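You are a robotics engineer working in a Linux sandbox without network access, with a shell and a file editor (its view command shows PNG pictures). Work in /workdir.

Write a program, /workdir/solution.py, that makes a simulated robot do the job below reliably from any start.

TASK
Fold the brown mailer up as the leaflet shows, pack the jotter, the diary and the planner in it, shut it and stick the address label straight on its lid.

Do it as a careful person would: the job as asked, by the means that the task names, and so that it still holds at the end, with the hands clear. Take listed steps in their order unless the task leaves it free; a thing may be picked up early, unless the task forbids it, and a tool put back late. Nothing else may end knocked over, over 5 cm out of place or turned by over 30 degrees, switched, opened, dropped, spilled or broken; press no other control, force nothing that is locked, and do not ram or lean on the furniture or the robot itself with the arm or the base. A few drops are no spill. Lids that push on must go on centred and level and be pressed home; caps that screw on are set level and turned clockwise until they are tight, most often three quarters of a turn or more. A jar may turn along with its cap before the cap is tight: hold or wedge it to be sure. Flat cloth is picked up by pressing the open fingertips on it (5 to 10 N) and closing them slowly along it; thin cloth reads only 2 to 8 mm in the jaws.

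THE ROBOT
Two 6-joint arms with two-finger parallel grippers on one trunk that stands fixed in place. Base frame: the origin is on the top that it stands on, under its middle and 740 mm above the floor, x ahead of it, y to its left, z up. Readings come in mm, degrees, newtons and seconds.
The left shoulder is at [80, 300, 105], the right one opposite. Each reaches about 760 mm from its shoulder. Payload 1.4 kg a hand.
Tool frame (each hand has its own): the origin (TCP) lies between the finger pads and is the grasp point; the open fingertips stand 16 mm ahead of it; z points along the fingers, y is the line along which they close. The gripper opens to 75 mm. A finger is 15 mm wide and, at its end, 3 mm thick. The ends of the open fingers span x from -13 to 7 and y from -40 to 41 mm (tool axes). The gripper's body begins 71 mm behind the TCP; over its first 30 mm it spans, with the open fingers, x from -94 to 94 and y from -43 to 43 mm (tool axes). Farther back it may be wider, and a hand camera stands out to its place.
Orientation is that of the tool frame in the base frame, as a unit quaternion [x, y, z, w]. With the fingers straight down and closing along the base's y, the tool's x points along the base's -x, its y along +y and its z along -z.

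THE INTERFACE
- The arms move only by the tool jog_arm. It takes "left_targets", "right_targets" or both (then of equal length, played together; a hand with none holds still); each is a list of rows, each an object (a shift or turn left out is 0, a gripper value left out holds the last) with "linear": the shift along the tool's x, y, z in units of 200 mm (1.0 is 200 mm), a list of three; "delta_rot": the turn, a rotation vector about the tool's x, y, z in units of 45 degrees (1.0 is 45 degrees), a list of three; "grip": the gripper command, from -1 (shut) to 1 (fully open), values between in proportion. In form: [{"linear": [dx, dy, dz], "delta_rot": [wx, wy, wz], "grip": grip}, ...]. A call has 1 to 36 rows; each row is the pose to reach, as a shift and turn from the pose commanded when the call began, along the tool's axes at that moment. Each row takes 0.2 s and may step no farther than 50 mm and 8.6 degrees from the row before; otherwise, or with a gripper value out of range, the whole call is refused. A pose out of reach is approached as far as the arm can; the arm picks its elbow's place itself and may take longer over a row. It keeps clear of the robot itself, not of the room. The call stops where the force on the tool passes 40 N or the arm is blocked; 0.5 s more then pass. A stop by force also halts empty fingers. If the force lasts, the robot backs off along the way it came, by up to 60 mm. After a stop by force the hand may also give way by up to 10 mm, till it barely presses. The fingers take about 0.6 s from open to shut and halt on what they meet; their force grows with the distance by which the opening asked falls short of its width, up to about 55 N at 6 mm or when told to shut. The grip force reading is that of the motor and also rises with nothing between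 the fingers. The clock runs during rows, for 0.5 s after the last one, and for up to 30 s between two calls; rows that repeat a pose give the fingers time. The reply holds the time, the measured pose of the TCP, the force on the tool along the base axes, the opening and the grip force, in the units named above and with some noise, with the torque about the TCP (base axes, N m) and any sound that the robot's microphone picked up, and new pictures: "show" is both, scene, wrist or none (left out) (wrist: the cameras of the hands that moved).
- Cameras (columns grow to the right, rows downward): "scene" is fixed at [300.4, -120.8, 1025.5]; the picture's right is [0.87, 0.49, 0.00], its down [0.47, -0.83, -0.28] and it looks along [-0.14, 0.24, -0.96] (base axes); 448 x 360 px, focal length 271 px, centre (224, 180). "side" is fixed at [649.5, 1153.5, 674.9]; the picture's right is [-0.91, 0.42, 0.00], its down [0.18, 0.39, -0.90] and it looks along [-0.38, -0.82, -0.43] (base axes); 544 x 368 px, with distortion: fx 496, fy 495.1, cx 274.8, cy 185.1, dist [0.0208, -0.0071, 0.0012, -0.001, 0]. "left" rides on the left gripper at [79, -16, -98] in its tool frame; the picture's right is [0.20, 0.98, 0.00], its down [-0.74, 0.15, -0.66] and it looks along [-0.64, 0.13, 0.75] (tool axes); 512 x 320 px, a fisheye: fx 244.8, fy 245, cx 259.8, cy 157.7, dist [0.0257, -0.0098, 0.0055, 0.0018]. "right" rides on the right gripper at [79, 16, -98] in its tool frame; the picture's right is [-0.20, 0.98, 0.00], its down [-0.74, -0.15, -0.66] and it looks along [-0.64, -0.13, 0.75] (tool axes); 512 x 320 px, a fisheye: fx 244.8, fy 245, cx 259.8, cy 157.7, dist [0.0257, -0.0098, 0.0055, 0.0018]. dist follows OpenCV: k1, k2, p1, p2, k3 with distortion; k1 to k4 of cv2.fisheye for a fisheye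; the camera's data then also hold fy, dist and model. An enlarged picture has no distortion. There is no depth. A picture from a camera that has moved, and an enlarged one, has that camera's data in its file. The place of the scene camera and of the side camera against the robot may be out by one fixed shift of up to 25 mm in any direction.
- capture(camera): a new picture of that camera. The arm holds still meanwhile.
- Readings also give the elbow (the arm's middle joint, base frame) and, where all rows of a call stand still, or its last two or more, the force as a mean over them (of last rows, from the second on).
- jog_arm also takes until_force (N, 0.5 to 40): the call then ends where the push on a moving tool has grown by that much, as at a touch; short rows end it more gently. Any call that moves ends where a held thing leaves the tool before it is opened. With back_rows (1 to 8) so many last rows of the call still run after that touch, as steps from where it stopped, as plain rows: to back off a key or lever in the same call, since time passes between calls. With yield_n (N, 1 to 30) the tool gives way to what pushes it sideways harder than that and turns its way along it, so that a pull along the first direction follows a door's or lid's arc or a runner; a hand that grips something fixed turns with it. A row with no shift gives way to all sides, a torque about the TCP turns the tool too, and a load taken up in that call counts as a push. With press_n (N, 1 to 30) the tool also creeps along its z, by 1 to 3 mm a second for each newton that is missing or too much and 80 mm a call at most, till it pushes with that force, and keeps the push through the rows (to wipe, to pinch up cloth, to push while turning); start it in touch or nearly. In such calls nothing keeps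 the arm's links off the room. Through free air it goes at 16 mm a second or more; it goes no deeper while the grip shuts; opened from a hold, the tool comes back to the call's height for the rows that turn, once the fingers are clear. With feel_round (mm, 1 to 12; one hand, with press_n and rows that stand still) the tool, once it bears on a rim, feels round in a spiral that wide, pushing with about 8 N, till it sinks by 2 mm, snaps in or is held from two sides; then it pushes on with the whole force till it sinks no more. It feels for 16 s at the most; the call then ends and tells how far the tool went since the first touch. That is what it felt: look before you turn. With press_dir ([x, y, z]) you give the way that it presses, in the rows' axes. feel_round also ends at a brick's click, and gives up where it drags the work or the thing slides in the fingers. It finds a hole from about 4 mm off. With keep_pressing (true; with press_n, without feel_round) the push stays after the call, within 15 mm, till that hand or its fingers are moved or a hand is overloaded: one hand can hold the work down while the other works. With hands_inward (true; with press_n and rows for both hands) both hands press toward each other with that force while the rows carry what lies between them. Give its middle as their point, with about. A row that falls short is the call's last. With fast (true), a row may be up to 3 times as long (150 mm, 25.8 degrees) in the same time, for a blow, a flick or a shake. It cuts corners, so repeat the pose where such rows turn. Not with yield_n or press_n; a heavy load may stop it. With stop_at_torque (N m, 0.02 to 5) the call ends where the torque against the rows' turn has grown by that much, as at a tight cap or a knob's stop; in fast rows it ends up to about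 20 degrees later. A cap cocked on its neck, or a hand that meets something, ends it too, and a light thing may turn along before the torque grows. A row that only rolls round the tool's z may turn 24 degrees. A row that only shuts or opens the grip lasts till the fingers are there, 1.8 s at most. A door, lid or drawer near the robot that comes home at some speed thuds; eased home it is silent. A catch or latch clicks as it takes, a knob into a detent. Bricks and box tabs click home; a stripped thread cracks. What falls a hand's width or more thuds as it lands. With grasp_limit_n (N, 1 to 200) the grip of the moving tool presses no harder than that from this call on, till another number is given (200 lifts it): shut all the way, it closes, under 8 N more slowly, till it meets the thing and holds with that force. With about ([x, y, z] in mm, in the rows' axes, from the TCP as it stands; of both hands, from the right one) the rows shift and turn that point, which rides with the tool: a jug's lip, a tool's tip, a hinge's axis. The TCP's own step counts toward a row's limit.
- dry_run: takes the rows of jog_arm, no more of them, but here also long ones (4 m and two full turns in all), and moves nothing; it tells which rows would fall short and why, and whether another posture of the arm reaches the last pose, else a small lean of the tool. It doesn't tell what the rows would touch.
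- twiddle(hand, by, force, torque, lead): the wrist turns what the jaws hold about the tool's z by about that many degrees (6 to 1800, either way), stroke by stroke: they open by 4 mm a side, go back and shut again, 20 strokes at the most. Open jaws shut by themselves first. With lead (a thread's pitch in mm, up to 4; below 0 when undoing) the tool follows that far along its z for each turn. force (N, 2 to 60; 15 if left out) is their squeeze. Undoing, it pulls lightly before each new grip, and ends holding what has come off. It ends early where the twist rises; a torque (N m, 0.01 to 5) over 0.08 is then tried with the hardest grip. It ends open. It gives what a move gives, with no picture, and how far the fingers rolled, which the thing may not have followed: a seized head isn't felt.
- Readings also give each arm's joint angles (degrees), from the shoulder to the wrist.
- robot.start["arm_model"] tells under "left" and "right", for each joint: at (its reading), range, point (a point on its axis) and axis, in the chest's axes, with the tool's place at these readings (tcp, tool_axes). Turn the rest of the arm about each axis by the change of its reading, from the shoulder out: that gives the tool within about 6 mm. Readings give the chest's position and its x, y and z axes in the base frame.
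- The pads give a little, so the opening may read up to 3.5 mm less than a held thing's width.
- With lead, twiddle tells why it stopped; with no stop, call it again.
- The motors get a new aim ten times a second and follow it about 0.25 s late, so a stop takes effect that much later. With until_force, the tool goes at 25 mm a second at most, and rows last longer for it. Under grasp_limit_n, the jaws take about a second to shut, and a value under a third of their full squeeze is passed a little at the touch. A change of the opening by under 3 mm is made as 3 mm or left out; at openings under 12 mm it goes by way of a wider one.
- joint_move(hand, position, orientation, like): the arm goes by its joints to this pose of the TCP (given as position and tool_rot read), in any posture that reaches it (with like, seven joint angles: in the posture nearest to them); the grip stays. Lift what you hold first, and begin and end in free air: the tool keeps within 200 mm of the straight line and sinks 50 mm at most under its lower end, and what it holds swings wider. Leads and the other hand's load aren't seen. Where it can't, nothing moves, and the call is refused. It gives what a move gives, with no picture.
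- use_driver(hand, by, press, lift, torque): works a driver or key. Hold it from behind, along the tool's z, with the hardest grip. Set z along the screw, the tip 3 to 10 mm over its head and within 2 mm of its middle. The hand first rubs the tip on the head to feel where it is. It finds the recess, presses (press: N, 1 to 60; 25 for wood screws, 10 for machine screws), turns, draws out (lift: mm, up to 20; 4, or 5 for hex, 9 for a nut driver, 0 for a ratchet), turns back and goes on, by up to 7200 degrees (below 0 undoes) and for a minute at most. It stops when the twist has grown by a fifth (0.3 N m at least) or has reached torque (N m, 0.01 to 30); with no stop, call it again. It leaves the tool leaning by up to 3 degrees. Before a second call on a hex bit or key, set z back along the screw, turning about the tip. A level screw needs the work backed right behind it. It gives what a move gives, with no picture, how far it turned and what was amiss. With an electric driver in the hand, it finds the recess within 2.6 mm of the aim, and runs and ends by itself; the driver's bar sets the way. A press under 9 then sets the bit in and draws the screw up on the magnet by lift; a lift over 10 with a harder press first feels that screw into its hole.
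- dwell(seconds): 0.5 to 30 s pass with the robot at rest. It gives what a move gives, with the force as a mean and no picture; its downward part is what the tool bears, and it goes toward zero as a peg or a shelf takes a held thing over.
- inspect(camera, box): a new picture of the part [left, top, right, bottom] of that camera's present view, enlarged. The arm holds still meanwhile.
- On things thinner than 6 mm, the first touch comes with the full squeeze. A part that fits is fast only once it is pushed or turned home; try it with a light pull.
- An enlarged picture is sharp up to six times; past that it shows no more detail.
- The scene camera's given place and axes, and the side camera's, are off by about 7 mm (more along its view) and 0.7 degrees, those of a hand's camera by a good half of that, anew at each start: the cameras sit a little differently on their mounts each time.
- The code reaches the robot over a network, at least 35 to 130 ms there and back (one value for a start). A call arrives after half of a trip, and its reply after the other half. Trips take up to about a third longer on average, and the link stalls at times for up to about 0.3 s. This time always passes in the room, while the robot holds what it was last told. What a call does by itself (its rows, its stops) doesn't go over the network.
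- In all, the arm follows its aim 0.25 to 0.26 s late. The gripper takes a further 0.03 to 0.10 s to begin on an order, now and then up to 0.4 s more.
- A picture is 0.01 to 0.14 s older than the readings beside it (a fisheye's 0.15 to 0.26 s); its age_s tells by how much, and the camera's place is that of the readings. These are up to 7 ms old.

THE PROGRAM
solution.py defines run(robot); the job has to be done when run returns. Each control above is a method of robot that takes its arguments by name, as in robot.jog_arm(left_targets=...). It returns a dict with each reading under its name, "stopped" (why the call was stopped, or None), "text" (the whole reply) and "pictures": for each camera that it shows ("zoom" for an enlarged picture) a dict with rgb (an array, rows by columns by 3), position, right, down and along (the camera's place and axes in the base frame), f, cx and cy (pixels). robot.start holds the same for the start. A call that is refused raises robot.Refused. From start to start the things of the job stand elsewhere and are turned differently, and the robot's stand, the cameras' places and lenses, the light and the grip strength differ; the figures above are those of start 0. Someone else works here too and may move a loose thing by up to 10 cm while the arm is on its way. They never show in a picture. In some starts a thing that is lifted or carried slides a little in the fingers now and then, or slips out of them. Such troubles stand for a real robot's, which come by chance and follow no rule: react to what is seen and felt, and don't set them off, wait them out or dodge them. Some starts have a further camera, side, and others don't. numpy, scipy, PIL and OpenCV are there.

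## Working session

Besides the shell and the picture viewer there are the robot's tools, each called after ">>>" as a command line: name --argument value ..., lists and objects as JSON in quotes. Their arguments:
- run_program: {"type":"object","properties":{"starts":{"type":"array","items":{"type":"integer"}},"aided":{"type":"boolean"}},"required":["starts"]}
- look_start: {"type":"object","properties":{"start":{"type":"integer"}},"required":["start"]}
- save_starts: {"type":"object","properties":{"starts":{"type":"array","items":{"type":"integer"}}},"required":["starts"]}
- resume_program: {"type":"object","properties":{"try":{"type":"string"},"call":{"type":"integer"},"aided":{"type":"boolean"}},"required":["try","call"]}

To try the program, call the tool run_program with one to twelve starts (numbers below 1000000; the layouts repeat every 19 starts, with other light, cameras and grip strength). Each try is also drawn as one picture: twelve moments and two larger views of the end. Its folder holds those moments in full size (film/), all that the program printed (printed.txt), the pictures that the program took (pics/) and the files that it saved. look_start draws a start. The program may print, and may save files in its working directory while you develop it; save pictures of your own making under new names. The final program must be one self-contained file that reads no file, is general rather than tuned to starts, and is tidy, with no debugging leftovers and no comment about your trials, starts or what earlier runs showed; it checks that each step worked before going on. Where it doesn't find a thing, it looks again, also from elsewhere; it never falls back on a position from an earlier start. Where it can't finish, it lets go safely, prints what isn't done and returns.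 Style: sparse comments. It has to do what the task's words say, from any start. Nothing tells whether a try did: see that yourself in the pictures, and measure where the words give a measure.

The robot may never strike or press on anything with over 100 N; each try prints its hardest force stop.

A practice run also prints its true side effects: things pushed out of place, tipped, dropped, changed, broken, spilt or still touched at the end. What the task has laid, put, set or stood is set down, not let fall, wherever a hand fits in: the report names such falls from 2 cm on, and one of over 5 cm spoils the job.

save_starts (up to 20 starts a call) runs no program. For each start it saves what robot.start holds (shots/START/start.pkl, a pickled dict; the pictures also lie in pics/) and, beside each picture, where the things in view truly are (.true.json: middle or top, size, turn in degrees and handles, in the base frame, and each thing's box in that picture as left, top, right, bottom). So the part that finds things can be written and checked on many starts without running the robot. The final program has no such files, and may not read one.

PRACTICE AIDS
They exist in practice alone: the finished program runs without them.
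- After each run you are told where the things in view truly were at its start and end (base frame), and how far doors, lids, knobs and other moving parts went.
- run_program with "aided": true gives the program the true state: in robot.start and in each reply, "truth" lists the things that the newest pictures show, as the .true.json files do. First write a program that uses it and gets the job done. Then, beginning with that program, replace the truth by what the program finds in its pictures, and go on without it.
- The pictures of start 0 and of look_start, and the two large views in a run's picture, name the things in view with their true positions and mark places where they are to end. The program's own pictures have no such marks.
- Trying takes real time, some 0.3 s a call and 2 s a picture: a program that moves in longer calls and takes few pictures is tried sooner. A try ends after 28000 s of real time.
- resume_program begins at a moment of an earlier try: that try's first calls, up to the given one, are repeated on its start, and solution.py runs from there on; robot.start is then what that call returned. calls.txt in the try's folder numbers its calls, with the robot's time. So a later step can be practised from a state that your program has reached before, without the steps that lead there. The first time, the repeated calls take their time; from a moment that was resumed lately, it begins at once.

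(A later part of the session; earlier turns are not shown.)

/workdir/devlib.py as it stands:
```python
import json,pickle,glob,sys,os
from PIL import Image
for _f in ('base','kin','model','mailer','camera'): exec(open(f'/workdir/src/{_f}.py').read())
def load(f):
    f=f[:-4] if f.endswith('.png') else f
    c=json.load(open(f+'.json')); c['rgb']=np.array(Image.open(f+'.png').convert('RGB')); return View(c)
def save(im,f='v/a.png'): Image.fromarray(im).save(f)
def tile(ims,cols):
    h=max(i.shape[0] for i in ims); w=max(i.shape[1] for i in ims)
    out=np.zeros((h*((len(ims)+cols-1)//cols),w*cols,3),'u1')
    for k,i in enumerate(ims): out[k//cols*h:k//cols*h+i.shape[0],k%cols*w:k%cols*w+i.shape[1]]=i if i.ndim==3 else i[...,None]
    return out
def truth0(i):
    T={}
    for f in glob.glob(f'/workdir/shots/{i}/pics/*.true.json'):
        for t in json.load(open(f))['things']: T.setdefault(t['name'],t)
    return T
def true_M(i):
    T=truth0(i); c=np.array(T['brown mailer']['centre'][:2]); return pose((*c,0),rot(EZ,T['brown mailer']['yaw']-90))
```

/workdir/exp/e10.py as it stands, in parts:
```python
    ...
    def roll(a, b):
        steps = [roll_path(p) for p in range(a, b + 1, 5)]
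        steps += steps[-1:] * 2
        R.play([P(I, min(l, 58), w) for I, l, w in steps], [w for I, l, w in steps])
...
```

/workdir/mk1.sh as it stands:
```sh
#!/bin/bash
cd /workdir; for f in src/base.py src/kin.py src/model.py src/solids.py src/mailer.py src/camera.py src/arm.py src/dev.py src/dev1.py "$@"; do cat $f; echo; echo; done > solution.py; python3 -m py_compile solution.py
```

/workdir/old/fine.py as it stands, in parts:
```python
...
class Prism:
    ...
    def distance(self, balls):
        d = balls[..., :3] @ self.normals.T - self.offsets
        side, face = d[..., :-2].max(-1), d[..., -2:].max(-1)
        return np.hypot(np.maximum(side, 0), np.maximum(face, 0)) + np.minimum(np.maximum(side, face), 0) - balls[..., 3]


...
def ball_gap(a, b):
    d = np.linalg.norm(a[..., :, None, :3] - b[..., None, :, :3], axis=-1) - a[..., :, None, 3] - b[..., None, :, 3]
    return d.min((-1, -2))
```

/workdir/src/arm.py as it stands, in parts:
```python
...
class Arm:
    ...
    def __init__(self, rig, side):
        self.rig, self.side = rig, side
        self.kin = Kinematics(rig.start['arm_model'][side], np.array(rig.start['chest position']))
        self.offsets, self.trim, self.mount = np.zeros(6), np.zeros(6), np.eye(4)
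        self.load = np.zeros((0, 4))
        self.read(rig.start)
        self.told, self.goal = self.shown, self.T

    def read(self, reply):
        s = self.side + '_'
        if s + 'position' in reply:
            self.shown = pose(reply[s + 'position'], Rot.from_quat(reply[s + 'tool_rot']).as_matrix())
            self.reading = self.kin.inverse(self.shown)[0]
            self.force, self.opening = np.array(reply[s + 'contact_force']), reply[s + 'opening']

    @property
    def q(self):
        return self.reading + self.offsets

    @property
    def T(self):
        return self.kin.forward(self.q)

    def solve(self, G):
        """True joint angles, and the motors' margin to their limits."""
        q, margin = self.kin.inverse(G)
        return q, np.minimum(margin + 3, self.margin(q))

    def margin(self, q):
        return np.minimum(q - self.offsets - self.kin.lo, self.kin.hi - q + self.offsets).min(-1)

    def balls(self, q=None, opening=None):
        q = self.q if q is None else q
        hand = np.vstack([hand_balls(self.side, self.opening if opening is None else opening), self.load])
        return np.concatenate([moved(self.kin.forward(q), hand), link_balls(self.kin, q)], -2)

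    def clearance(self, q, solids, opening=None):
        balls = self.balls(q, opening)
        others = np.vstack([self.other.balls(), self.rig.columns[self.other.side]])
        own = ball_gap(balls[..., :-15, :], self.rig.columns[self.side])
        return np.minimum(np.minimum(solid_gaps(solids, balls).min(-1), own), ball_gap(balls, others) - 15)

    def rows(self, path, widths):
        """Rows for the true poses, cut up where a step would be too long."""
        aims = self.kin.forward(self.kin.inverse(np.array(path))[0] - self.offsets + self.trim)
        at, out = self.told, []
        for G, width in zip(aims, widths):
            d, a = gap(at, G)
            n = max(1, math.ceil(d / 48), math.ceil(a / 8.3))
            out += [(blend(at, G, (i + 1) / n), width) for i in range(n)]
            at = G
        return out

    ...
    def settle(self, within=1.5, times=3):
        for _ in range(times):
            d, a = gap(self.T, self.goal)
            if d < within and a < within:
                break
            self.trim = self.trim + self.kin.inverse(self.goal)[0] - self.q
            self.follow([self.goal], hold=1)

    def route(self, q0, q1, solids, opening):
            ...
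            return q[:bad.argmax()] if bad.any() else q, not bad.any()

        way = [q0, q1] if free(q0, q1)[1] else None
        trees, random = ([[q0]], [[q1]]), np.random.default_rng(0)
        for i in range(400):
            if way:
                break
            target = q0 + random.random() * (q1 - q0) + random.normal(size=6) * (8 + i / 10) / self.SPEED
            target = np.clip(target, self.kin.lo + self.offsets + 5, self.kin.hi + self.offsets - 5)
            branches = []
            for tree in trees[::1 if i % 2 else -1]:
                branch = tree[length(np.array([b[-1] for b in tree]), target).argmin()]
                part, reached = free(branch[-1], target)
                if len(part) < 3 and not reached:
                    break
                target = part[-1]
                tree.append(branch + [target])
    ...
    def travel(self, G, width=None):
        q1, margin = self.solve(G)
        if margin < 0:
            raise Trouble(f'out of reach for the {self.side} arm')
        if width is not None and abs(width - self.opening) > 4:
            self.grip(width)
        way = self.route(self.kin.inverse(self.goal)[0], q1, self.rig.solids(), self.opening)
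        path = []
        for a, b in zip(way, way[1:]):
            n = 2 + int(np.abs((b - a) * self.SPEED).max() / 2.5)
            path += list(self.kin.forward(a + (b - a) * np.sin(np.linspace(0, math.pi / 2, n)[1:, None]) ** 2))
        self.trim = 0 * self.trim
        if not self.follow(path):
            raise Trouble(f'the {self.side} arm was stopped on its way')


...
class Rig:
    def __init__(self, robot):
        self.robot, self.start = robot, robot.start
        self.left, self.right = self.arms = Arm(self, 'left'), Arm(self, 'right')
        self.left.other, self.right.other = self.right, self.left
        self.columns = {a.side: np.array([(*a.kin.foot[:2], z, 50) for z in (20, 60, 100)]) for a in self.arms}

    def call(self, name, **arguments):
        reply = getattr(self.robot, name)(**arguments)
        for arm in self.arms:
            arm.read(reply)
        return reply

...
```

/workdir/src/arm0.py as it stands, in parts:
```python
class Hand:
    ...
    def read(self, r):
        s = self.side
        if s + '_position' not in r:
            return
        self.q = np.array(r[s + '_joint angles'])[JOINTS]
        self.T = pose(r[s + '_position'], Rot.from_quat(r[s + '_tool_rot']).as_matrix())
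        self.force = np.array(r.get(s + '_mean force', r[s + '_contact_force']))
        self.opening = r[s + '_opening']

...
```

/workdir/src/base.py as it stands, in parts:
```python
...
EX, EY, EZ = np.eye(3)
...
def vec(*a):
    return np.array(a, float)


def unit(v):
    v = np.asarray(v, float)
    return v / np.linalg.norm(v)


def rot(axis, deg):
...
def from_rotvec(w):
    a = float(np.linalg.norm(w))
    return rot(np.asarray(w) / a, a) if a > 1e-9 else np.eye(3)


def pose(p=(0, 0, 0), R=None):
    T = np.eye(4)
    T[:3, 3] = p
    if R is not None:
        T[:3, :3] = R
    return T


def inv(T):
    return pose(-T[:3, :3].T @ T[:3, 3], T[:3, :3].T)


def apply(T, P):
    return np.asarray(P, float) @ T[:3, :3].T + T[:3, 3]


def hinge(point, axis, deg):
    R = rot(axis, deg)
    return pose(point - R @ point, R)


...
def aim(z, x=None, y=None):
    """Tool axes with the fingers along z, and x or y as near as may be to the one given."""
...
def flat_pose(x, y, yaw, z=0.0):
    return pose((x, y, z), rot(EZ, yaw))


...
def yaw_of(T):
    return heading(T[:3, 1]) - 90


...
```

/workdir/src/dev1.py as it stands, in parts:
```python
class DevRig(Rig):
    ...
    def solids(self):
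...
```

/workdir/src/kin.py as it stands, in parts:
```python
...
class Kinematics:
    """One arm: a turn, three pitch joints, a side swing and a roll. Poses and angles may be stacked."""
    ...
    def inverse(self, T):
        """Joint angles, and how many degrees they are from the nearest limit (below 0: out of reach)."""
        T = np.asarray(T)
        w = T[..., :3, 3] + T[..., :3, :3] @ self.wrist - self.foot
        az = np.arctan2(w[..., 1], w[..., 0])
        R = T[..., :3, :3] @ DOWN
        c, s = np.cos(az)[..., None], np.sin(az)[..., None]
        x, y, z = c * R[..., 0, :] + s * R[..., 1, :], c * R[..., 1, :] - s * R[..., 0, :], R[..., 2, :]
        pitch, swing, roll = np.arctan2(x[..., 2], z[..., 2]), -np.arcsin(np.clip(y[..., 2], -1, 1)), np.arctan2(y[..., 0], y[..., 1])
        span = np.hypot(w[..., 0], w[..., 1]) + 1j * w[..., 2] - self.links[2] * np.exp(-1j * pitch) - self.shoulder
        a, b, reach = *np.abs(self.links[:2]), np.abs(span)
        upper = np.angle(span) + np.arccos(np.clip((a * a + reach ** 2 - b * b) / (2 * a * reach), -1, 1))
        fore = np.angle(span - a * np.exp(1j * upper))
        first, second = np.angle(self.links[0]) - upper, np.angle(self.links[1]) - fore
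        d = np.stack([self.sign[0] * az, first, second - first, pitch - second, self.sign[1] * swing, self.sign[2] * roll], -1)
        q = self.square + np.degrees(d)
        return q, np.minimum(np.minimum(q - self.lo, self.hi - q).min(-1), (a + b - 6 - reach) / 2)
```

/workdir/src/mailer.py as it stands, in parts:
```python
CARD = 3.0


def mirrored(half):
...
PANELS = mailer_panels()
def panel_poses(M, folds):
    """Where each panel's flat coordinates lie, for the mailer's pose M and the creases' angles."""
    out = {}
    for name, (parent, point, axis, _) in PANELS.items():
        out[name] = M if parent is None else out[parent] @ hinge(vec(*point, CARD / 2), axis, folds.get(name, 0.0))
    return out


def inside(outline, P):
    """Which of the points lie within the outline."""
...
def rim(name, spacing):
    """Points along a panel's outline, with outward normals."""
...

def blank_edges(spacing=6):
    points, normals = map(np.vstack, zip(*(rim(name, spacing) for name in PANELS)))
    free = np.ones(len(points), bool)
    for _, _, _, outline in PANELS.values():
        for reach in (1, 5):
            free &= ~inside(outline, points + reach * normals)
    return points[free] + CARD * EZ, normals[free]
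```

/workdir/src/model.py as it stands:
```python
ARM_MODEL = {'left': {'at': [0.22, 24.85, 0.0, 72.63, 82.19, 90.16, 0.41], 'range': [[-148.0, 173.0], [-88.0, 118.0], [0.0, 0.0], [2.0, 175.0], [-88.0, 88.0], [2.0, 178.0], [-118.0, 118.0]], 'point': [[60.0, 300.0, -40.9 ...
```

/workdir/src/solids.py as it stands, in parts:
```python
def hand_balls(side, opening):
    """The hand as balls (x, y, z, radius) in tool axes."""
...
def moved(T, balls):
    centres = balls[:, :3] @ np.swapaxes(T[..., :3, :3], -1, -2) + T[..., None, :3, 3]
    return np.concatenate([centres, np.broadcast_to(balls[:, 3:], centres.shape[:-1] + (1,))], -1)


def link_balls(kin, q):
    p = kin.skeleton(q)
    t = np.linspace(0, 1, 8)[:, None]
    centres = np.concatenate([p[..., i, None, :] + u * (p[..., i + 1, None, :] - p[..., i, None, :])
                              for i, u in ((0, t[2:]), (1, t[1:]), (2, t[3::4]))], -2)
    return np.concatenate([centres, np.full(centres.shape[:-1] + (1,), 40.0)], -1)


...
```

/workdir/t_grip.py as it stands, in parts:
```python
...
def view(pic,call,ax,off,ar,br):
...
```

View /workdir/v/a.png

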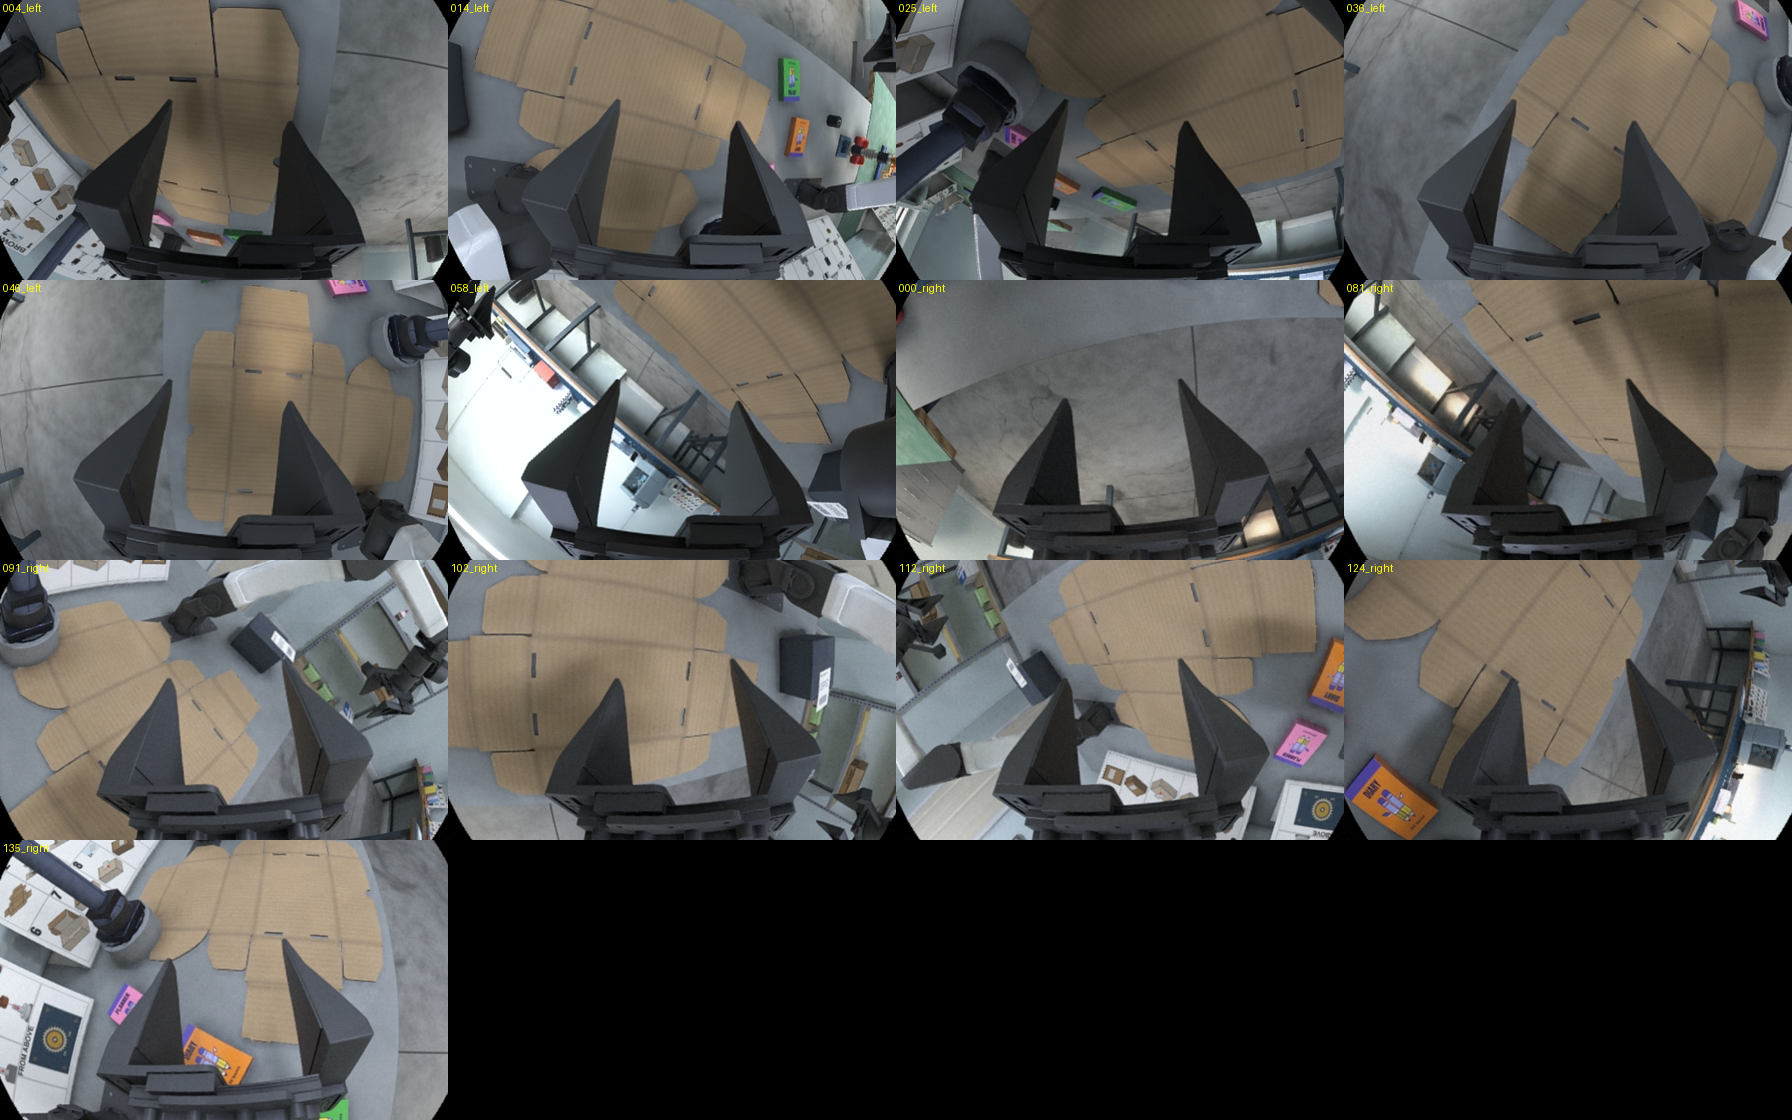

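```bash
cd /workdir; cat > src/camera.py <<'E'
def log_colour(rgb):
    """Red over green, green over blue, and brightness, all as logarithms."""
    f = np.log(cv2.GaussianBlur(np.asarray(rgb, np.float32), (0, 0), 0.8) + 8)
    return np.dstack([f[..., 0] - f[..., 1], f[..., 1] - f[..., 2], f[..., 1]])


def colour_cast(rgb):
    tints = log_colour(rgb)[..., :2].reshape(-1, 2)
    grey = np.zeros(2)
    for reach in (0.16, 0.1, 0.06):
        grey = np.median(tints[np.linalg.norm(tints - grey, axis=1) < reach], 0)
    return grey


class View:
    """A picture with its camera. T takes camera axes (right, down, along) to the base frame."""

    def __init__(self, pic, grey=(0, 0)):
        self.rgb = np.asarray(pic['rgb'])
        axes = np.column_stack([pic['right'], pic['down'], pic['along']])
        self.T = self.given = pose(pic['position'], Rot.from_matrix(axes).as_matrix())
        self.f = vec(pic['f'], pic.get('fy', pic['f']))
        self.c = vec(pic['cx'], pic['cy']) - 0.5
        self.model, self.dist = pic.get('model'), pic.get('dist')
        colour = log_colour(self.rgb)
        self.tint, self.light = colour[..., :2] - np.float32(grey), np.ascontiguousarray(colour[..., 2])
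        self.brown = self.tint @ np.float32(BROWN / (BROWN @ BROWN))
        astray = np.abs(self.tint @ np.float32(unit(BROWN[::-1] * (1, -1))))
        self.card = np.clip(np.minimum((self.brown - 0.35) / 0.35, (0.11 - astray) / 0.04), 0, 1)
        self.clear = (self.rgb.max(2) > 14).astype(np.float32)

    def project(self, P, T=None):
        p = apply(inv(self.T if T is None else T), P)
        x, y, z = p[..., 0], p[..., 1], p[..., 2]
        if self.model == 'fisheye':
            r = np.hypot(x, y) + 1e-9
            a = np.minimum(np.arctan2(r, z), 1.6)
            k = a * (1 + sum(d * a ** (2 * i + 2) for i, d in enumerate(self.dist))) / r
            u, v = k * x, k * y
        else:
            u, v = x / np.maximum(z, 1), y / np.maximum(z, 1)
        return np.stack([u, v], -1) * self.f + self.c

    def sample(self, image, uv):
        uv = np.clip(uv, -1e4, 1e4).astype(np.float32)
        flat = uv.reshape(-1, uv.shape[-2], 2)
        return cv2.remap(image, flat[..., 0], flat[..., 1], cv2.INTER_LINEAR).reshape(uv.shape[:-1] + image.shape[2:])

    def hide(self, balls):
        """Marks what lies behind the balls as not seen."""
        turn = np.linspace(0, 2 * math.pi, 12, endpoint=False)[:, None]
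        for *centre, r in balls:
            ray = centre - self.T[:3, 3]
            if ray @ self.T[:3, 2] > r:
                a = unit(np.cross(ray, self.T[:3, 0]))
                ring = centre + r * (np.cos(turn) * a + np.sin(turn) * np.cross(unit(ray), a))
                cv2.fillConvexPoly(self.clear, np.clip(self.project(ring), -5e3, 5e3).round().astype(np.int32), 0)
E
python3 - <<'E'
s=open('src/mailer.py').read()
s=s.replace("CARD = 3.0\n","CARD = 3.0\nBROWN = vec(0.16, 0.22)\n")
s=s[:s.index('def blank_edges')]+'''def cut_edges(name):
    """The part of a panel's rim that is cut, not creased."""
    points, normals = rim(name, 5)
    cut = np.ones(len(points), bool)
    for other, (parent, _, axis, outline) in PANELS.items():
        if name == parent or other == PANELS[name][0]:
            cut &= ~inside(outline, points + normals)
    return points, normals, cut


RIMS = {name: cut_edges(name) for name in PANELS}
CORNERS = {name: np.array([(*p, CARD / 2) for p in stepped_outline]) for name, stepped_outline in
           ((name, [a + t * (b - a) for a, b in zip(np.array(p[3], float), np.roll(p[3], -1, 0))
                    for t in np.arange(0, 1, 1 / math.ceil(np.linalg.norm(b - a) / 30))]) for name, p in PANELS.items())}
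'''
open('src/mailer.py','w').write(s)
E
cat > src/fit.py <<'E'
def silhouette(view, C, M, folds, shrink):
    """The mailer as the camera at C would see it, in a picture made so many times smaller."""
    h, w = view.card.shape
    image = np.zeros((h, w), np.uint8)
    for name, T in panel_poses(M, folds).items():
        uv = np.clip(view.project(apply(T, CORNERS[name]), C), -2e3, 2e3)
        cv2.fillPoly(image, [np.round(uv * 16).astype(np.int32)], 255, cv2.LINE_AA, 4)
    return reduced(image, shrink).astype(np.float32) / 255


def reduced(image, shrink):
    return cv2.resize(image, None, fx=1 / shrink, fy=1 / shrink, interpolation=cv2.INTER_AREA)


def align(view, state, n, blurs=(20, 10, 4)):
    """Lays the silhouette on the brown in the picture. state(u) gives camera, mailer and folds for n unit errors."""
    u = np.zeros(n)
    for blur in blurs:
        shrink = max(2, blur // 2)
        card, clear = reduced(view.card, shrink), reduced(view.clear, shrink)

        def errors(u):
            image = (silhouette(view, *state(u), shrink) - card) * clear
            return np.r_[cv2.GaussianBlur(image, (0, 0), blur / shrink).ravel() * shrink / 8, 0.5 * u]

        u = descend(errors, u, 8, 0.05 + blur / 100)
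    return u


def descend(errors, u, rounds, step):
    e = errors(u)
    for _ in range(rounds):
        J = np.column_stack([(errors(u + d) - e) / step for d in step * np.eye(len(u))])
        move = -np.linalg.solve(J.T @ J, J.T @ e)
        trials = [(errors(u + k * move), k) for k in (0.5, 1, 2)]
        better, k = min(trials, key=lambda t: t[0] @ t[0])
        if better @ better >= e @ e:
            break
        u, e = u + k * move, better
        if np.abs(k * move).max() < 0.02:
            break
    return u


def overlap(view, C, M, folds):
    """How much of the mailer's silhouette is in sight, and how much of that is brown."""
    model = silhouette(view, C, M, folds, 2)
    seen = model * reduced(view.clear, 2)
    return seen.sum() / (model.sum() + 1), (seen * reduced(view.card, 2)).sum() / (seen.sum() + 1)


def first_card(poses, eye, P):
    """How far beyond each point the ray from the eye first meets card: below 0 in front of it, inf for none."""
    rays = P - eye
    length = np.linalg.norm(rays, axis=1)
    nearest = np.full(len(P), np.inf)
    for name, T in poses.items():
        e, d = apply(inv(T), eye), rays @ T[:3, :3]
        t = (CARD / 2 - e[2]) / np.where(np.abs(d[:, 2]) < 1e-6, 1e-6, d[:, 2])
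        hit = inside(PANELS[name][3], e + t[:, None] * d) & (t > 0)
        nearest = np.where(hit, np.minimum(nearest, (t - 1) * length), nearest)
    return nearest


class Edges:
    """The mailer's outline against what is not card, as expected in a view and as found there."""

    def __init__(self, view, C, M, folds, reach):
        self.view, eye, poses = view, C[:3, 3], panel_poses(M, folds)
        local, owner, P, N, along = [], [], [], [], []
        for i, (name, T) in enumerate(poses.items()):
            points, normals, _ = RIMS[name]
            e = apply(inv(T), eye)
            points = points + np.outer((((e - points) * normals).sum(1) > 0) != (e[2] > CARD / 2), CARD * EZ)
            local.append(points)
            owner += [i] * len(points)
            P.append(apply(T, points))
            N.append(normals @ T[:3, :3].T)
            along.append(np.cross(normals, EZ) @ T[:3, :3].T)
        local, owner, P, N, along = np.vstack(local), np.array(owner), np.vstack(P), np.vstack(N), np.vstack(along)
        out = np.cross(along, P - eye)
        out *= (np.sign((out * N).sum(1)) / np.linalg.norm(out, axis=1))[:, None]
        keep = np.isinf(first_card(poses, eye, P + 2.5 * out)) & np.isinf(first_card(poses, eye, P + 6 * out))
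        keep &= np.isfinite(first_card(poses, eye, P - 5 * out))
        uv = view.project(P, C)
        n = view.project(P + along, C) - uv
        n = n[:, ::-1] * (1, -1) / (np.linalg.norm(n, axis=1)[:, None] + 1e-9)
        scale = ((view.project(P + out, C) - uv) * n).sum(1)
        n *= np.sign(scale)[:, None]
        keep &= view.sample(view.clear, uv[:, None] + np.array([-4, 0, 4])[:, None] * n[:, None]).min(1) > 0.9
        self.expected, t = int(keep.sum()), np.arange(-reach - 2, reach + 2.1, 0.5)
        line = uv[:, None] + t[:, None] * n[:, None]
        brown = np.clip(view.sample(view.brown, line), -0.2, 1.3)
        drop, t = (brown[:, :-8] - brown[:, 8:]) * (view.sample(view.clear, line[:, 4:-4]) > 0.9), t[4:-4]
        at = (drop * (1 - 0.3 * (t / reach) ** 2)).argmax(1)
        peak = drop[np.arange(len(at)), at]
        weight = np.maximum(drop - 0.6 * peak[:, None], 0) * (np.abs(t - t[at, None]) < 3) + 1e-9
        keep &= peak > 0.35
        self.found = (uv + ((weight * t).sum(1) / weight.sum(1))[:, None] * n)[keep]
        self.local, self.owner, self.normals, self.scale = local[keep], owner[keep], n[keep], np.abs(scale[keep])

    def errors(self, C, poses):
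        """In pixels."""
        T = np.array(list(poses.values()))[self.owner]
        P = np.einsum('nij,nj->ni', T[:, :3, :3], self.local) + T[:, :3, 3]
        return ((self.view.project(P, C) - self.found) * self.normals).sum(1)


def tamed(e, scale):
    return np.sign(e) * scale * np.sqrt(np.log1p((e / scale) ** 2))


def refine(view, state, u, reaches=(8, 4, 3)):
    for reach in reaches:
        edges = Edges(view, *state(u), reach)

        def errors(u):
            C, M, folds = state(u)
            return np.r_[tamed(edges.errors(C, panel_poses(M, folds)), reach / 4) / 2, u]

        u = descend(errors, u, 5, 0.002)
    C, M, folds = state(u)
    edges.good = int((np.abs(edges.errors(C, panel_poses(M, folds))) < 1.3).sum())
    return u, edges


def nudged(T, u):
    return pose(T[:3, 3] + u[:3], from_rotvec(u[3:]) @ T[:3, :3])
E
sed -i 's/for _f in (.*): exec/for _f in ("base","kin","model","solids","mailer","camera","fit"): exec/' devlib.py
sed -i 's/src\/camera.py/src\/camera.py src\/fit.py/' mk1.sh
cat >> devlib.py <<'E'
np.set_printoptions(precision=1,suppress=True,linewidth=200)
def overlay(v,C,M,folds,edges=None,k=1):
    im=(v.rgb*(0.6+0.4*v.clear[...,None])).astype('u1'); im=cv2.resize(im,None,fx=k,fy=k,interpolation=cv2.INTER_CUBIC)
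    for n,T in panel_poses(M,folds).items():
        cv2.polylines(im,[np.round(((np.clip(v.project(apply(T,CORNERS[n]),C),-2e3,2e3)+.5)*k-.5)*16).astype('i4')],True,(0,255,255),1,cv2.LINE_AA,4)
    if edges is not None:
        for a,b in (edges.found+.5)*k: cv2.circle(im,(int(a),int(b)),1,(255,0,0),-1)
    return im
E
cat > t_fit.py <<'E'
exec(open('devlib.py').read()); import time
ims=[]
for d in sorted(glob.glob('runs/024*')):
    M,rec,pic,model=pickle.load(open(d+'/cal.pkl','rb')); out=[]; t0=time.time()
    for side,g,q,T,pic in rec:
        v=View(pic,colour_cast(load(f'{d}/pics/000_{side}').rgb)); v.hide(moved(T,hand_balls(side,75)[:26]+(0,0,0,3)))
        st=lambda u:(nudged(v.T,u*(15,15,15,4,4,4)),M,{})
        u=align(v,st,6); u2,e=refine(v,st,u); out.append(f'{e.good}/{e.expected}({abs(u2-u).max():.1f})')
        if e.good<.6*e.expected: ims.append(overlay(v,*st(u2),e))
    print(' '.join(out),(time.time()-t0)/len(rec))
print(len(ims)); ims and save(tile(ims[:9],3))
E
python3 t_fit.py
```

```text
149/181(0.1) 181/216(1.3) 121/164(1.4) 183/201(1.1) 62/65(0.3) 162/179(0.9) 155/172(0.3) 106/108(0.3) 151/152(0.1) 166/193(0.6) 124/135(0.5) 168/182(0.3) 230/245(0.3) 141/175(0.4) 175/183(0.2) 155/158(0.8) 124/125(0.7) 154/155(0.6) 182/190(0.3) 287/330(0.2) 232/254(0.2) 154/202(0.4) 231/242(0.5) 111/121(0.3) 256/284(0.4) 259/289(0.4) 296/323(0.5) 138/165(0.5) 162/180(0.3) 94/94(0.7) 203/209(0.6) 41/41(0.5) 179/199(0.5) 203/222(0.3) 175/187(0.6) 167/183(0.6) 0.1388572851816813
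134/138(0.2) 114/117(0.2) 159/172(0.4) 137/154(0.6) 166/192(1.9) 58/74(1.0) 134/147(1.0) 146/157(0.8) 150/198(2.0) 144/155(0.5) 58/65(0.4) 192/219(0.6) 262/294(0.7) 131/175(2.2) 122/123(0.0) 119/140(0.9) 233/254(0.2) 261/287(0.4) 290/323(0.6) 225/257(0.4) 204/228(0.3) 116/127(0.5) 274/286(0.1) 249/280(0.2) 106/230(1.5) 159/175(0.1) 152/159(0.3) 277/308(0.6) 0.14726262433188303
167/199(0.2) 170/182(0.4) 150/183(0.8) 155/158(0.3) 167/196(1.1) 110/270(1.4) 108/110(0.1) 69/69(0.5) 199/204(0.2) 99/100(0.3) 183/185(0.2) 123/128(0.4) 173/176(0.3) 191/192(0.6) 154/156(0.5) 179/182(0.3) 158/183(0.8) 143/155(1.1) 233/237(0.5) 38/38(0.2) 145/147(0.1) 207/208(0.3) 230/244(0.6) 234/266(0.5) 168/199(0.6) 187/218(1.0) 149/151(0.3) 157/178(1.2) 215/235(0.5) 230/234(0.4) 67/68(0.2) 122/124(0.2) 154/154(0.5) 208/240(0.6) 219/226(0.1) 218/254(0.4) 0.1500256194008721
2
```

View /workdir/v/a.png

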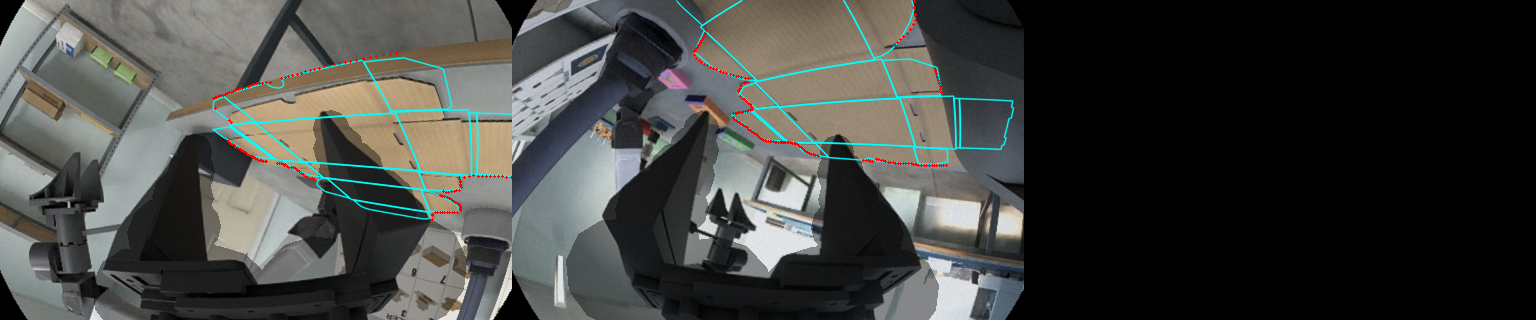

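```bash
cd /workdir; python3 - <<'E'
s=open('src/arm.py').read()
s=s.replace("self.offsets, self.trim, self.mount = np.zeros(6), np.zeros(6), np.eye(4)","self.offsets, self.trim, self.place, self.mount = np.zeros(6), np.zeros(6), np.eye(4), np.eye(4)")
s=s.replace('''        return self.kin.forward(self.q)

    def solve(self, G):
        """True joint angles, and the motors' margin to their limits."""
        q, margin = self.kin.inverse(G)
        return q, np.minimum(margin + 3, self.margin(q))

    def margin(self, q):
        return np.minimum(q - self.offsets - self.kin.lo, self.kin.hi - q + self.offsets).min(-1)
''','''        return self.forward(self.q)

    def forward(self, q):
        return self.place @ self.kin.forward(q + self.offsets)

    def solve(self, G):
        """The motors' angles for a pose, and their margin to the limits (below 0: out of reach)."""
        q, stretch = self.kin.inverse(inv(self.place) @ np.asarray(G))
        q = q - self.offsets
        return q, np.minimum(stretch, np.minimum(q - self.kin.lo, self.kin.hi - q).min(-1))
''')
s=s.replace('''    @property
    def q(self):
        return self.reading + self.offsets

''','').replace("self.reading =","self.q =")
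s=s.replace("moved(self.kin.forward(q), hand), link_balls(self.kin, q)]","moved(self.forward(q), hand), link_balls(self.kin, q + self.offsets)]")
s=s.replace("self.kin.inverse(np.array(path))[0] - self.offsets + self.trim","self.solve(path)[0] + self.trim")
s=s.replace("self.kin.inverse(self.goal)[0]","self.solve(self.goal)[0]").replace("self.kin.lo + self.offsets + 5, self.kin.hi + self.offsets - 5","self.kin.lo + 5, self.kin.hi - 5")
s=s.replace("list(self.kin.forward(a +","list(self.forward(a +").replace("(*a.kin.foot[:2], z, 50) for z in (20, 60, 100)","(*a.kin.foot[:2], z, 60) for z in (20, 60, 100)")
open('src/arm.py','w').write(s)
s=open('src/kin.py').read()
s=s.replace('''"""Joint angles, and how many degrees they are from the nearest limit (below 0: out of reach)."""''','''"""Joint angles, and what is left of the arm's stretch."""''')
s=s.replace('''        q = self.square + np.degrees(d)
        return q, np.minimum(np.minimum(q - self.lo, self.hi - q).min(-1), (a + b - 6 - reach) / 2)''','''        return self.square + np.degrees(d), (a + b - 6 - reach) / 2''')
open('src/kin.py','w').write(s)
E
cat > src/eyes.py <<'E'
BOOK = vec(54, 85, 16)
ARM_ERRORS = np.array([1, 1.5, 1.5, 2, 3, 4, 7, 7, 5, 0.5, 0.8, 3, 3, 7, 0.4, 0.4, 0.4])
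SCENE_ERRORS = vec(15, 15, 18, 0.7, 0.7, 0.7)


class Eyes:
    def __init__(self, rig):
        self.rig, pictures = rig, rig.start['pictures']
        self.grey = {name: colour_cast(pic['rgb']) for name, pic in pictures.items()}
        self.wide, self.scene_fix = View(pictures['scene']), np.eye(4)
        self.cameras = {arm: inv(arm.shown) @ View(pictures[arm.side]).T for arm in rig.arms}
        self.fixed = np.vstack([[(0, 0, 10, 58)], [(0, 0, z, 38) for z in range(30, 800, 35)], *rig.columns.values()])

    def scene(self, points=None, border=25):
        """The scene camera's picture, enlarged around the points."""
        if points is None:
            pic = self.rig.call('capture', camera='scene')['pictures']['scene']
        else:
            uv = self.wide.project(points, self.scene_fix @ self.wide.T)
            size = vec(*self.wide.card.shape[::-1])
            half = size * np.clip(((np.ptp(uv, axis=0) + border * self.wide.f / 500) / size).max(), 1 / 6, 1) / 2
            centre = np.clip((uv.min(0) + uv.max(0)) / 2, half, size - half)
            box = np.r_[centre - half, centre + half].round().astype(int).tolist()
            pic = self.rig.call('inspect', camera='scene', box=box)['pictures']['zoom']
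        view = View(pic, self.grey['scene'])
        view.T = self.scene_fix @ view.given
        view.hide(np.vstack([self.fixed] + [arm.balls() + (0, 0, 0, 8) for arm in self.rig.arms]))
        return view

    def hand(self, arm):
        view = View(self.rig.call('capture', camera=arm.side)['pictures'][arm.side], self.grey[arm.side])
        view.arm, view.q, view.T = arm, arm.q, self.camera(arm, arm.q)
        own = moved(arm.T, hand_balls(arm.side, arm.opening)[:26]) + (0, 0, 0, 3)
        view.hide(np.vstack([self.fixed, own, arm.other.balls() + (0, 0, 0, 8)]))
        return view

    def camera(self, arm, q):
        return arm.forward(q) @ self.cameras[arm] @ arm.mount

    def viewpoints(self, arm, M, count):
        """Postures, as unlike as may be, in which the hand camera looks down at the blank."""
        q = np.random.default_rng(0).uniform(arm.kin.lo + 10, arm.kin.hi - 10, (300000, 6))
        T = arm.forward(q)
        C = T @ self.cameras[arm]
        ray = M[:3, 3] - C[:, :3, 3]
        far = np.linalg.norm(ray, axis=1)
        good = (far < 380) & ((ray * C[:, :3, 2]).sum(1) > 0.93 * far) & (ray[:, 2] < -0.5 * far) & (C[:, 2, 3] > 160)
        q = q[good & (T[:, 2, 3] > 70) & (T[:, 2, 3] < 240) & (T[:, 2, 2] < 0) & (T[:, 0, 3] > 190)][:400]
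        q = q[arm.clearance(q, self.rig.solids()) > 45]
        picked = [arm.q]
        for _ in range(count):
            picked.append(q[np.linalg.norm((q[:, None] - picked) * (2, 1, 1, 1, 1, 0.5), axis=2).min(1).argmax()])
        todo, at = picked[1:], arm.q
        while todo:
            at = todo.pop(int(np.argmin([np.linalg.norm((p - at) * arm.SPEED) for p in todo])))
            yield arm.forward(at)

    def adjust(self, M, scene, sights, u):
        """Fits the errors of both arms and of the cameras so that all pictures of the flat blank agree."""
        def take(u):
            for arm, p in zip(self.rig.arms, u[:34].reshape(2, -1) * ARM_ERRORS):
                arm.offsets, arm.mount = p[:6], pose(p[11:14], from_rotvec(p[14:]))
                arm.place = pose(arm.kin.foot + p[6:9], from_rotvec((*p[9:11], 0))) @ pose(-arm.kin.foot)
            self.scene_fix = nudged(scene.view.given, u[34:40] * SCENE_ERRORS) @ inv(scene.view.given)
            return M @ flat_pose(*u[40:] * self.freedom)

        def errors(u):
            poses = dict.fromkeys(PANELS, take(u))
            parts = [e.errors(self.camera(e.view.arm, e.view.q), poses) for e in sights]
            return np.concatenate([tamed(e, 2) / 5 for e in parts]
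                                  + [tamed(scene.errors(self.scene_fix @ scene.view.given, poses), 1) / 1.5, u])

        u = descend(errors, u, 12, 0.002)
        return u, take(u)

    freedom = vec(50, 50, 10)

    def table_edge(self, views):
        """Where, ahead of the robot, all pictures show a straight border in the table's plane."""
        xs, ys = np.arange(280.0, 480.0), np.arange(-250.0, 500.0, 5)
        best = []
        for slant in np.linspace(-0.024, 0.024, 9):
            grid = np.stack(np.broadcast_arrays(xs[:, None] + slant * (ys - 100), ys, 0.0), -1)
            score = np.zeros(len(xs) - 4)
            for view in views:
                uv = view.project(grid)
                light, seen = view.sample(view.light, uv), view.sample(view.clear * (view.card < 0.3), uv) > 0.9
                step = np.clip(light[4:] - light[:-4], -0.15, 0.15) * (seen[4:] & seen[:-4])
                score += np.abs(step.reshape(len(score), -1, 10).sum(2)).sum(1)
            best.append(((score - np.median(score)).max(), xs[score.argmax() + 2]))
        return max(best)[1]
E
sed -i 's/src\/arm.py/src\/arm.py src\/eyes.py/' mk1.sh; sed -i 's/"camera","fit")/"camera","fit","arm","eyes")/' devlib.py
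cat > t_adj.py <<'E'
exec(open('devlib.py').read()); import time
for d in sorted(glob.glob('runs/024*')):
    Mt,rec,zoom,model=pickle.load(open(d+'/cal.pkl','rb'))
    st=dict(pickle.load(open(d+'/log.pkl','rb'))[0][2]); st['pictures']={c:{**p,'rgb':load(f'{d}/pics/000_{c}').rgb} for c,p in st['pictures'].items()}
    class Fake: start=st
    rig=Rig(Fake); eyes=Eyes(rig); t0=time.time()
    sv=View(zoom,eyes.grey['scene']); sv.hide(eyes.fixed)
    state=lambda u:(sv.T,flat_pose(*(vec(230,160,0)+u*(50,50,15))),{})
    u,se=refine(sv,state,align(sv,state,3),(12,8)); M=state(u)[1]
    state=lambda u:(nudged(sv.T,u*SCENE_ERRORS),M,{}); u,se=refine(sv,state,np.zeros(6),(8,4,3))
    print(M[:2,3]-Mt[:2,3],se.good,se.expected)
    sights=[]
    for side,g,q,T,pic in rec:
        arm=getattr(rig,side); v=View(pic,eyes.grey[side]); v.arm,v.q=arm,q; v.T=eyes.camera(arm,q)
        v.hide(np.vstack([eyes.fixed,moved(T,hand_balls(side,75)[:26]+(0,0,0,3))]))
        state=lambda u:(nudged(v.T,u*(15,15,15,4,4,4)),M,{})
        u,e=refine(v,state,align(v,state,6)); e.C=state(u)[0]
        if e.good>max(80,.7*e.expected): sights.append(e)
    u,M2=eyes.adjust(M,se,sights[::2],np.zeros(43))
    print((u[:34].reshape(2,-1)*ARM_ERRORS),u[34:40]*SCENE_ERRORS,M2[:2,3]-Mt[:2,3],yaw_of(M2)-yaw_of(Mt),time.time()-t0)
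    err=[np.linalg.norm((M2@inv(M)@e.C@inv(eyes.cameras[e.view.arm]@e.view.arm.mount)-e.view.arm.forward(e.view.q))[:3,3]) for e in sights[1::2]]; print('held-out',np.array(err))
    for e in sights: e.view.T=eyes.camera(e.view.arm,e.view.q)
    print('edge',eyes.table_edge([e.view for e in sights[::2]])-(M2[0,3]-Mt[0,3]))
E
python3 t_adj.py
```

```text
[-18.8  -3.9] 301 305
[[  0.7   0.5   0.5   0.6   4.1  -4.7   2.5  -3.7  -3.2  -0.3  -1.   -1.1   0.6   0.8   0.1  -0.4  -0.2]
 [  0.3   0.6   0.6   1.1   0.6  -4.6   5.4   8.7  -1.1  -0.2  -1.    0.2   1.4 -13.9   0.2   0.2   0.1]] [12.6  3.7 -0.4  0.4 -0.1  0.2] [-4.   6.2] 0.5439741481457787 5.395955562591553
held-out [1.  2.3 1.8 1.  4.6 1.6 1.6 4.8 2.4 2.1 1.7 2.8 2.3 1.8 3.7 1.5 4.7]
edge 396.96403981669454
[3.1 4.1] 297 324
[[-0.1 -0.4 -0.1 -1.2 -0.3  1.6 -0.6  5.3 -4.5  0.1 -0.6 -5.9 -1.9 -4.6 -0.  -0.5 -0.1]
 [ 0.2  1.5 -0.5  1.2 -0.1  1.   8.1  0.4 -0.7  0.  -0.8  2.1  1.3 -0.7 -0.1  0.3  0.2]] [ 0.2  1.5 -9.6 -0.1  0.1 -0.5] [2.7 3.3] 0.6648541044177705 3.7647485733032227
held-out [1.1 2.  1.7 2.3 1.8 2.4 2.2 1.5 2.6 2.8 1.2 1.7]
edge 349.25996361866123
[ 0.7 -5.3] 323 328
[[ 0.6  0.1  0.3  1.3  1.5  5.1  2.5  4.6 -4.1  0.  -0.8 -0.6  3.5 -2.6  0.2 -0.2 -0.2]
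 [ 0.4  0.2  0.6  2.1  1.   2.2  8.7  0.6 -2.1 -0.3 -1.1  0.3  1.3 -3.6 -0.2 -0.1 -0.1]] [-9.7  7.7 -1.4 -0.1 -0.2 -0.2] [-5.4  1. ] 0.017611178283999607 4.814550876617432
held-out [1.2 1.9 2.6 0.9 3.5 4.3 1.7 3.1 2.1 2.4 2.1 0.4 1.4 2.1 2.9]
edge 397.4029350576375
```

```bash
cd /workdir
cat > design.py <<'E'
exec(open('/workdir/devlib.py').read())
F=dict(globals()); exec(open('/workdir/old/fine.py').read(),F)
fine_hand,Prism,mailer_prisms,FINGER=F['hand_balls'],F['Prism'],F['mailer_prisms'],F['FINGER']
KIN={s[0]:Kinematics(ARM_MODEL[s],vec(0,0,105)) for s in ('left','right')}
SIDE={'l':'left','r':'right'}; NF=2*len(FINGER); NB=len(fine_hand('left',0))
def ik(h,T):
    K=KIN[h]; q,s=K.inverse(T); return q,np.minimum(s,np.minimum(q-K.lo,K.hi-q).min(-1))
def balls(h,T,w):
    q,m=ik(h,T); return np.vstack([moved(T,fine_hand(SIDE[h],w)),link_balls(KIN[h],q)]),q,m
def part(i): return '' if i<0 else 'fing' if i<NF else 'body' if i<NF+56 else 'motor' if i<NF+60 else 'cam' if i<NB else 'arm'
def gaps(h,T,w,M,folds,touch=(),edge=1000,other=None):
    b,q,m=balls(h,T,w)
    P=mailer_prisms(M,folds); P['table']=F['box'](pose((edge-1000,0,0)),1000,1000,-40,0); P['pole']=F['post']((0,0),42,1500)
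    P['colL']=F['post']((60,300),60,130); P['colR']=F['post']((60,-300),60,130); out={}
    for n,p in P.items():
        d=p.distance(b[:NB] if n in('table','colL','colR') else b); k=NF if n in touch else 0
        out[n]=(d[k:].min(),int(d[k:].argmin())+k)
    if other is not None: out['other']=(ball_gap(b,balls(*other)[0])-15,-1)
    return m,q,sorted(out.items(),key=lambda kv:kv[1][0])
def check(h,T,w,M,folds,touch=(),edge=1000,other=None,tag=''):
    m,q,near=gaps(h,T,w,M,folds,touch,edge,other)
    print(tag,f'm={m:.0f}',np.round(q).astype(int),' '.join(f'{n}:{d:.0f}({part(i)})' for n,(d,i) in near[:3] if d<25))
def worst(steps):
    """steps: argument tuples of gaps -> (least margin, least gap, what)"""
    r=[gaps(*s) for s in steps]; k=int(np.argmin([x[2][0][1][0] for x in r])); n,(d,i)=r[k][2][0]; j=int(np.argmin([x[0] for x in r]))
    return round(float(r[j][0])),round(float(d)),f'm@{j} {n}/{part(i)}@{k}'
def card_gap(M,folds,lifted=6):
    P=panel_poses(M,folds); p=np.vstack([apply(P[n],RIMS[n][0][::3]) for n in P]); p=p[p[:,2]>lifted]; p=np.c_[p,np.full(len(p),1.5)]
    return min(o.distance(p).min() for o in (F['post']((0,0),30,1500),F['post']((0,0),58,25),F['post']((60,300),55,150),F['post']((60,-300),55,150))) if len(p) else 99
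def draw(M,folds,hands,views=((200,30),(90,5),(0,89)),size=420,span=620,edge=350):
    ims=[]
    for az,el in views:
        a=-rot(EZ,az)@rot(EY,-el)@EX; r=unit(np.cross(a,EZ)); d=np.cross(a,r); c=M[:3,3]+(0,0,80); k=size/span
        pr=lambda P:(np.stack([(P-c)@r,(P-c)@d],-1)*k+size/2)
        im=np.full((size,size,3),235,'u1'); items=[]
        cv2.polylines(im,[pr(np.array([(edge,-600,0),(edge,600,0),(-100,600,0),(-100,-600,0)])).astype('i4')],True,(0,0,0))
        for n,T in panel_poses(M,folds).items():
            P=apply(T,[(*p,1.5) for p in PANELS[n][3]]); items.append((P.mean(0)@a,'p',P,abs(T[:3,2]@unit((.3,.5,.8)))))
        for h,T,w in hands:
            for b in balls(h,T,w)[0]: items.append((b[:3]@a,'b',b,h))
        for _,t,P,x in sorted(items,key=lambda i:-i[0]):
            if t=='p':
                cv2.fillPoly(im,[pr(P).astype('i4')],tuple(int(v*(.6+.4*x)) for v in (220,170,110))); cv2.polylines(im,[pr(P).astype('i4')],True,(60,40,0))
            else:
                u=tuple(pr(P[:3]).astype(int).tolist()); col=(90,110,200) if x=='l' else (200,90,90)
                cv2.circle(im,u,max(1,int(P[3]*k)),col,-1 if P[3]<35 else 1); cv2.circle(im,u,max(1,int(P[3]*k)),(40,40,40),1) if P[3]>10 else 0
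        ims.append(im)
    return ims
import itertools
E
cat > d1.py <<'E'
exec(open('design.py').read())
res=[]
for (gx,gy),az,yaw,over,a0,yc in itertools.product(((110,-72),(108,-85),(105,-125)),(112,122,132),(-8,-16,-24),(30,42),(0,15),(145,)):
    G0=pose((gx,gy,1.5),aim(rot(EZ,az)@EX,y=EZ)); out=[]
    for edge in (348,398):
        M=flat_pose(0,yc,yaw); M[0,3]=edge+over-apply(M,(124,gy,0))[0]
        touch=('front','front ear-')
        G=lambda a:panel_poses(M,{'front':a})['front']@G0
        P=M@hinge(vec(gx,0,1.5),-EY,a0)@G0
        st=[('r',P,30,M,{},touch,edge),('r',P@pose((0,0,-35)),30,M,{},touch,edge)]+[('r',G(a),3,M,{'front':a},touch,edge) for a in (a0,45,70,90,115,145)]
        out.append(worst(st))
    res.append((min(min(o[0],o[1]) for o in out),(gx,gy),az,yaw,over,a0,out))
for r in sorted(res,key=lambda r:-r[0])[:12]: print(r)
E
python3 d1.py
```

```text
(2, (105, -125), 132, -24, 30, 15, [(8, 2, 'm@1 table/cam@7'), (8, 2, 'm@0 table/cam@7')])
(2, (105, -125), 132, -24, 42, 15, [(8, 2, 'm@1 table/cam@7'), (8, 2, 'm@0 table/cam@7')])
(1, (110, -72), 132, -24, 30, 15, [(9, 1, 'm@1 inner-/cam@7'), (8, 1, 'm@1 inner-/cam@7')])
(1, (110, -72), 132, -24, 42, 15, [(9, 1, 'm@1 inner-/cam@7'), (8, 1, 'm@1 inner-/cam@7')])
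(0, (108, -85), 132, -24, 30, 15, [(8, 0, 'm@1 inner-/cam@7'), (8, 0, 'm@1 inner-/cam@7')])
(0, (108, -85), 132, -24, 42, 15, [(8, 0, 'm@1 inner-/cam@7'), (8, 0, 'm@1 inner-/cam@7')])
(-1, (110, -72), 132, -24, 30, 0, [(1, 1, 'm@1 inner-/cam@7'), (-1, 1, 'm@1 inner-/cam@7')])
(-2, (110, -72), 132, -24, 42, 0, [(0, 1, 'm@1 inner-/cam@7'), (-2, 1, 'm@1 inner-/cam@7')])
(-10, (110, -72), 132, -16, 30, 15, [(8, 1, 'm@1 inner-/cam@7'), (-10, 1, 'm@1 inner-/cam@7')])
(-12, (110, -72), 122, -8, 30, 15, [(6, -12, 'm@1 inner-/cam@7'), (6, -12, 'm@1 inner-/cam@7')])
(-12, (110, -72), 122, -8, 42, 15, [(6, -12, 'm@1 inner-/cam@7'), (-1, -12, 'm@1 inner-/cam@7')])
(-12, (110, -72), 122, -16, 30, 0, [(4, -12, 'm@1 inner-/cam@7'), (2, -12, 'm@1 inner-/cam@7')])
```

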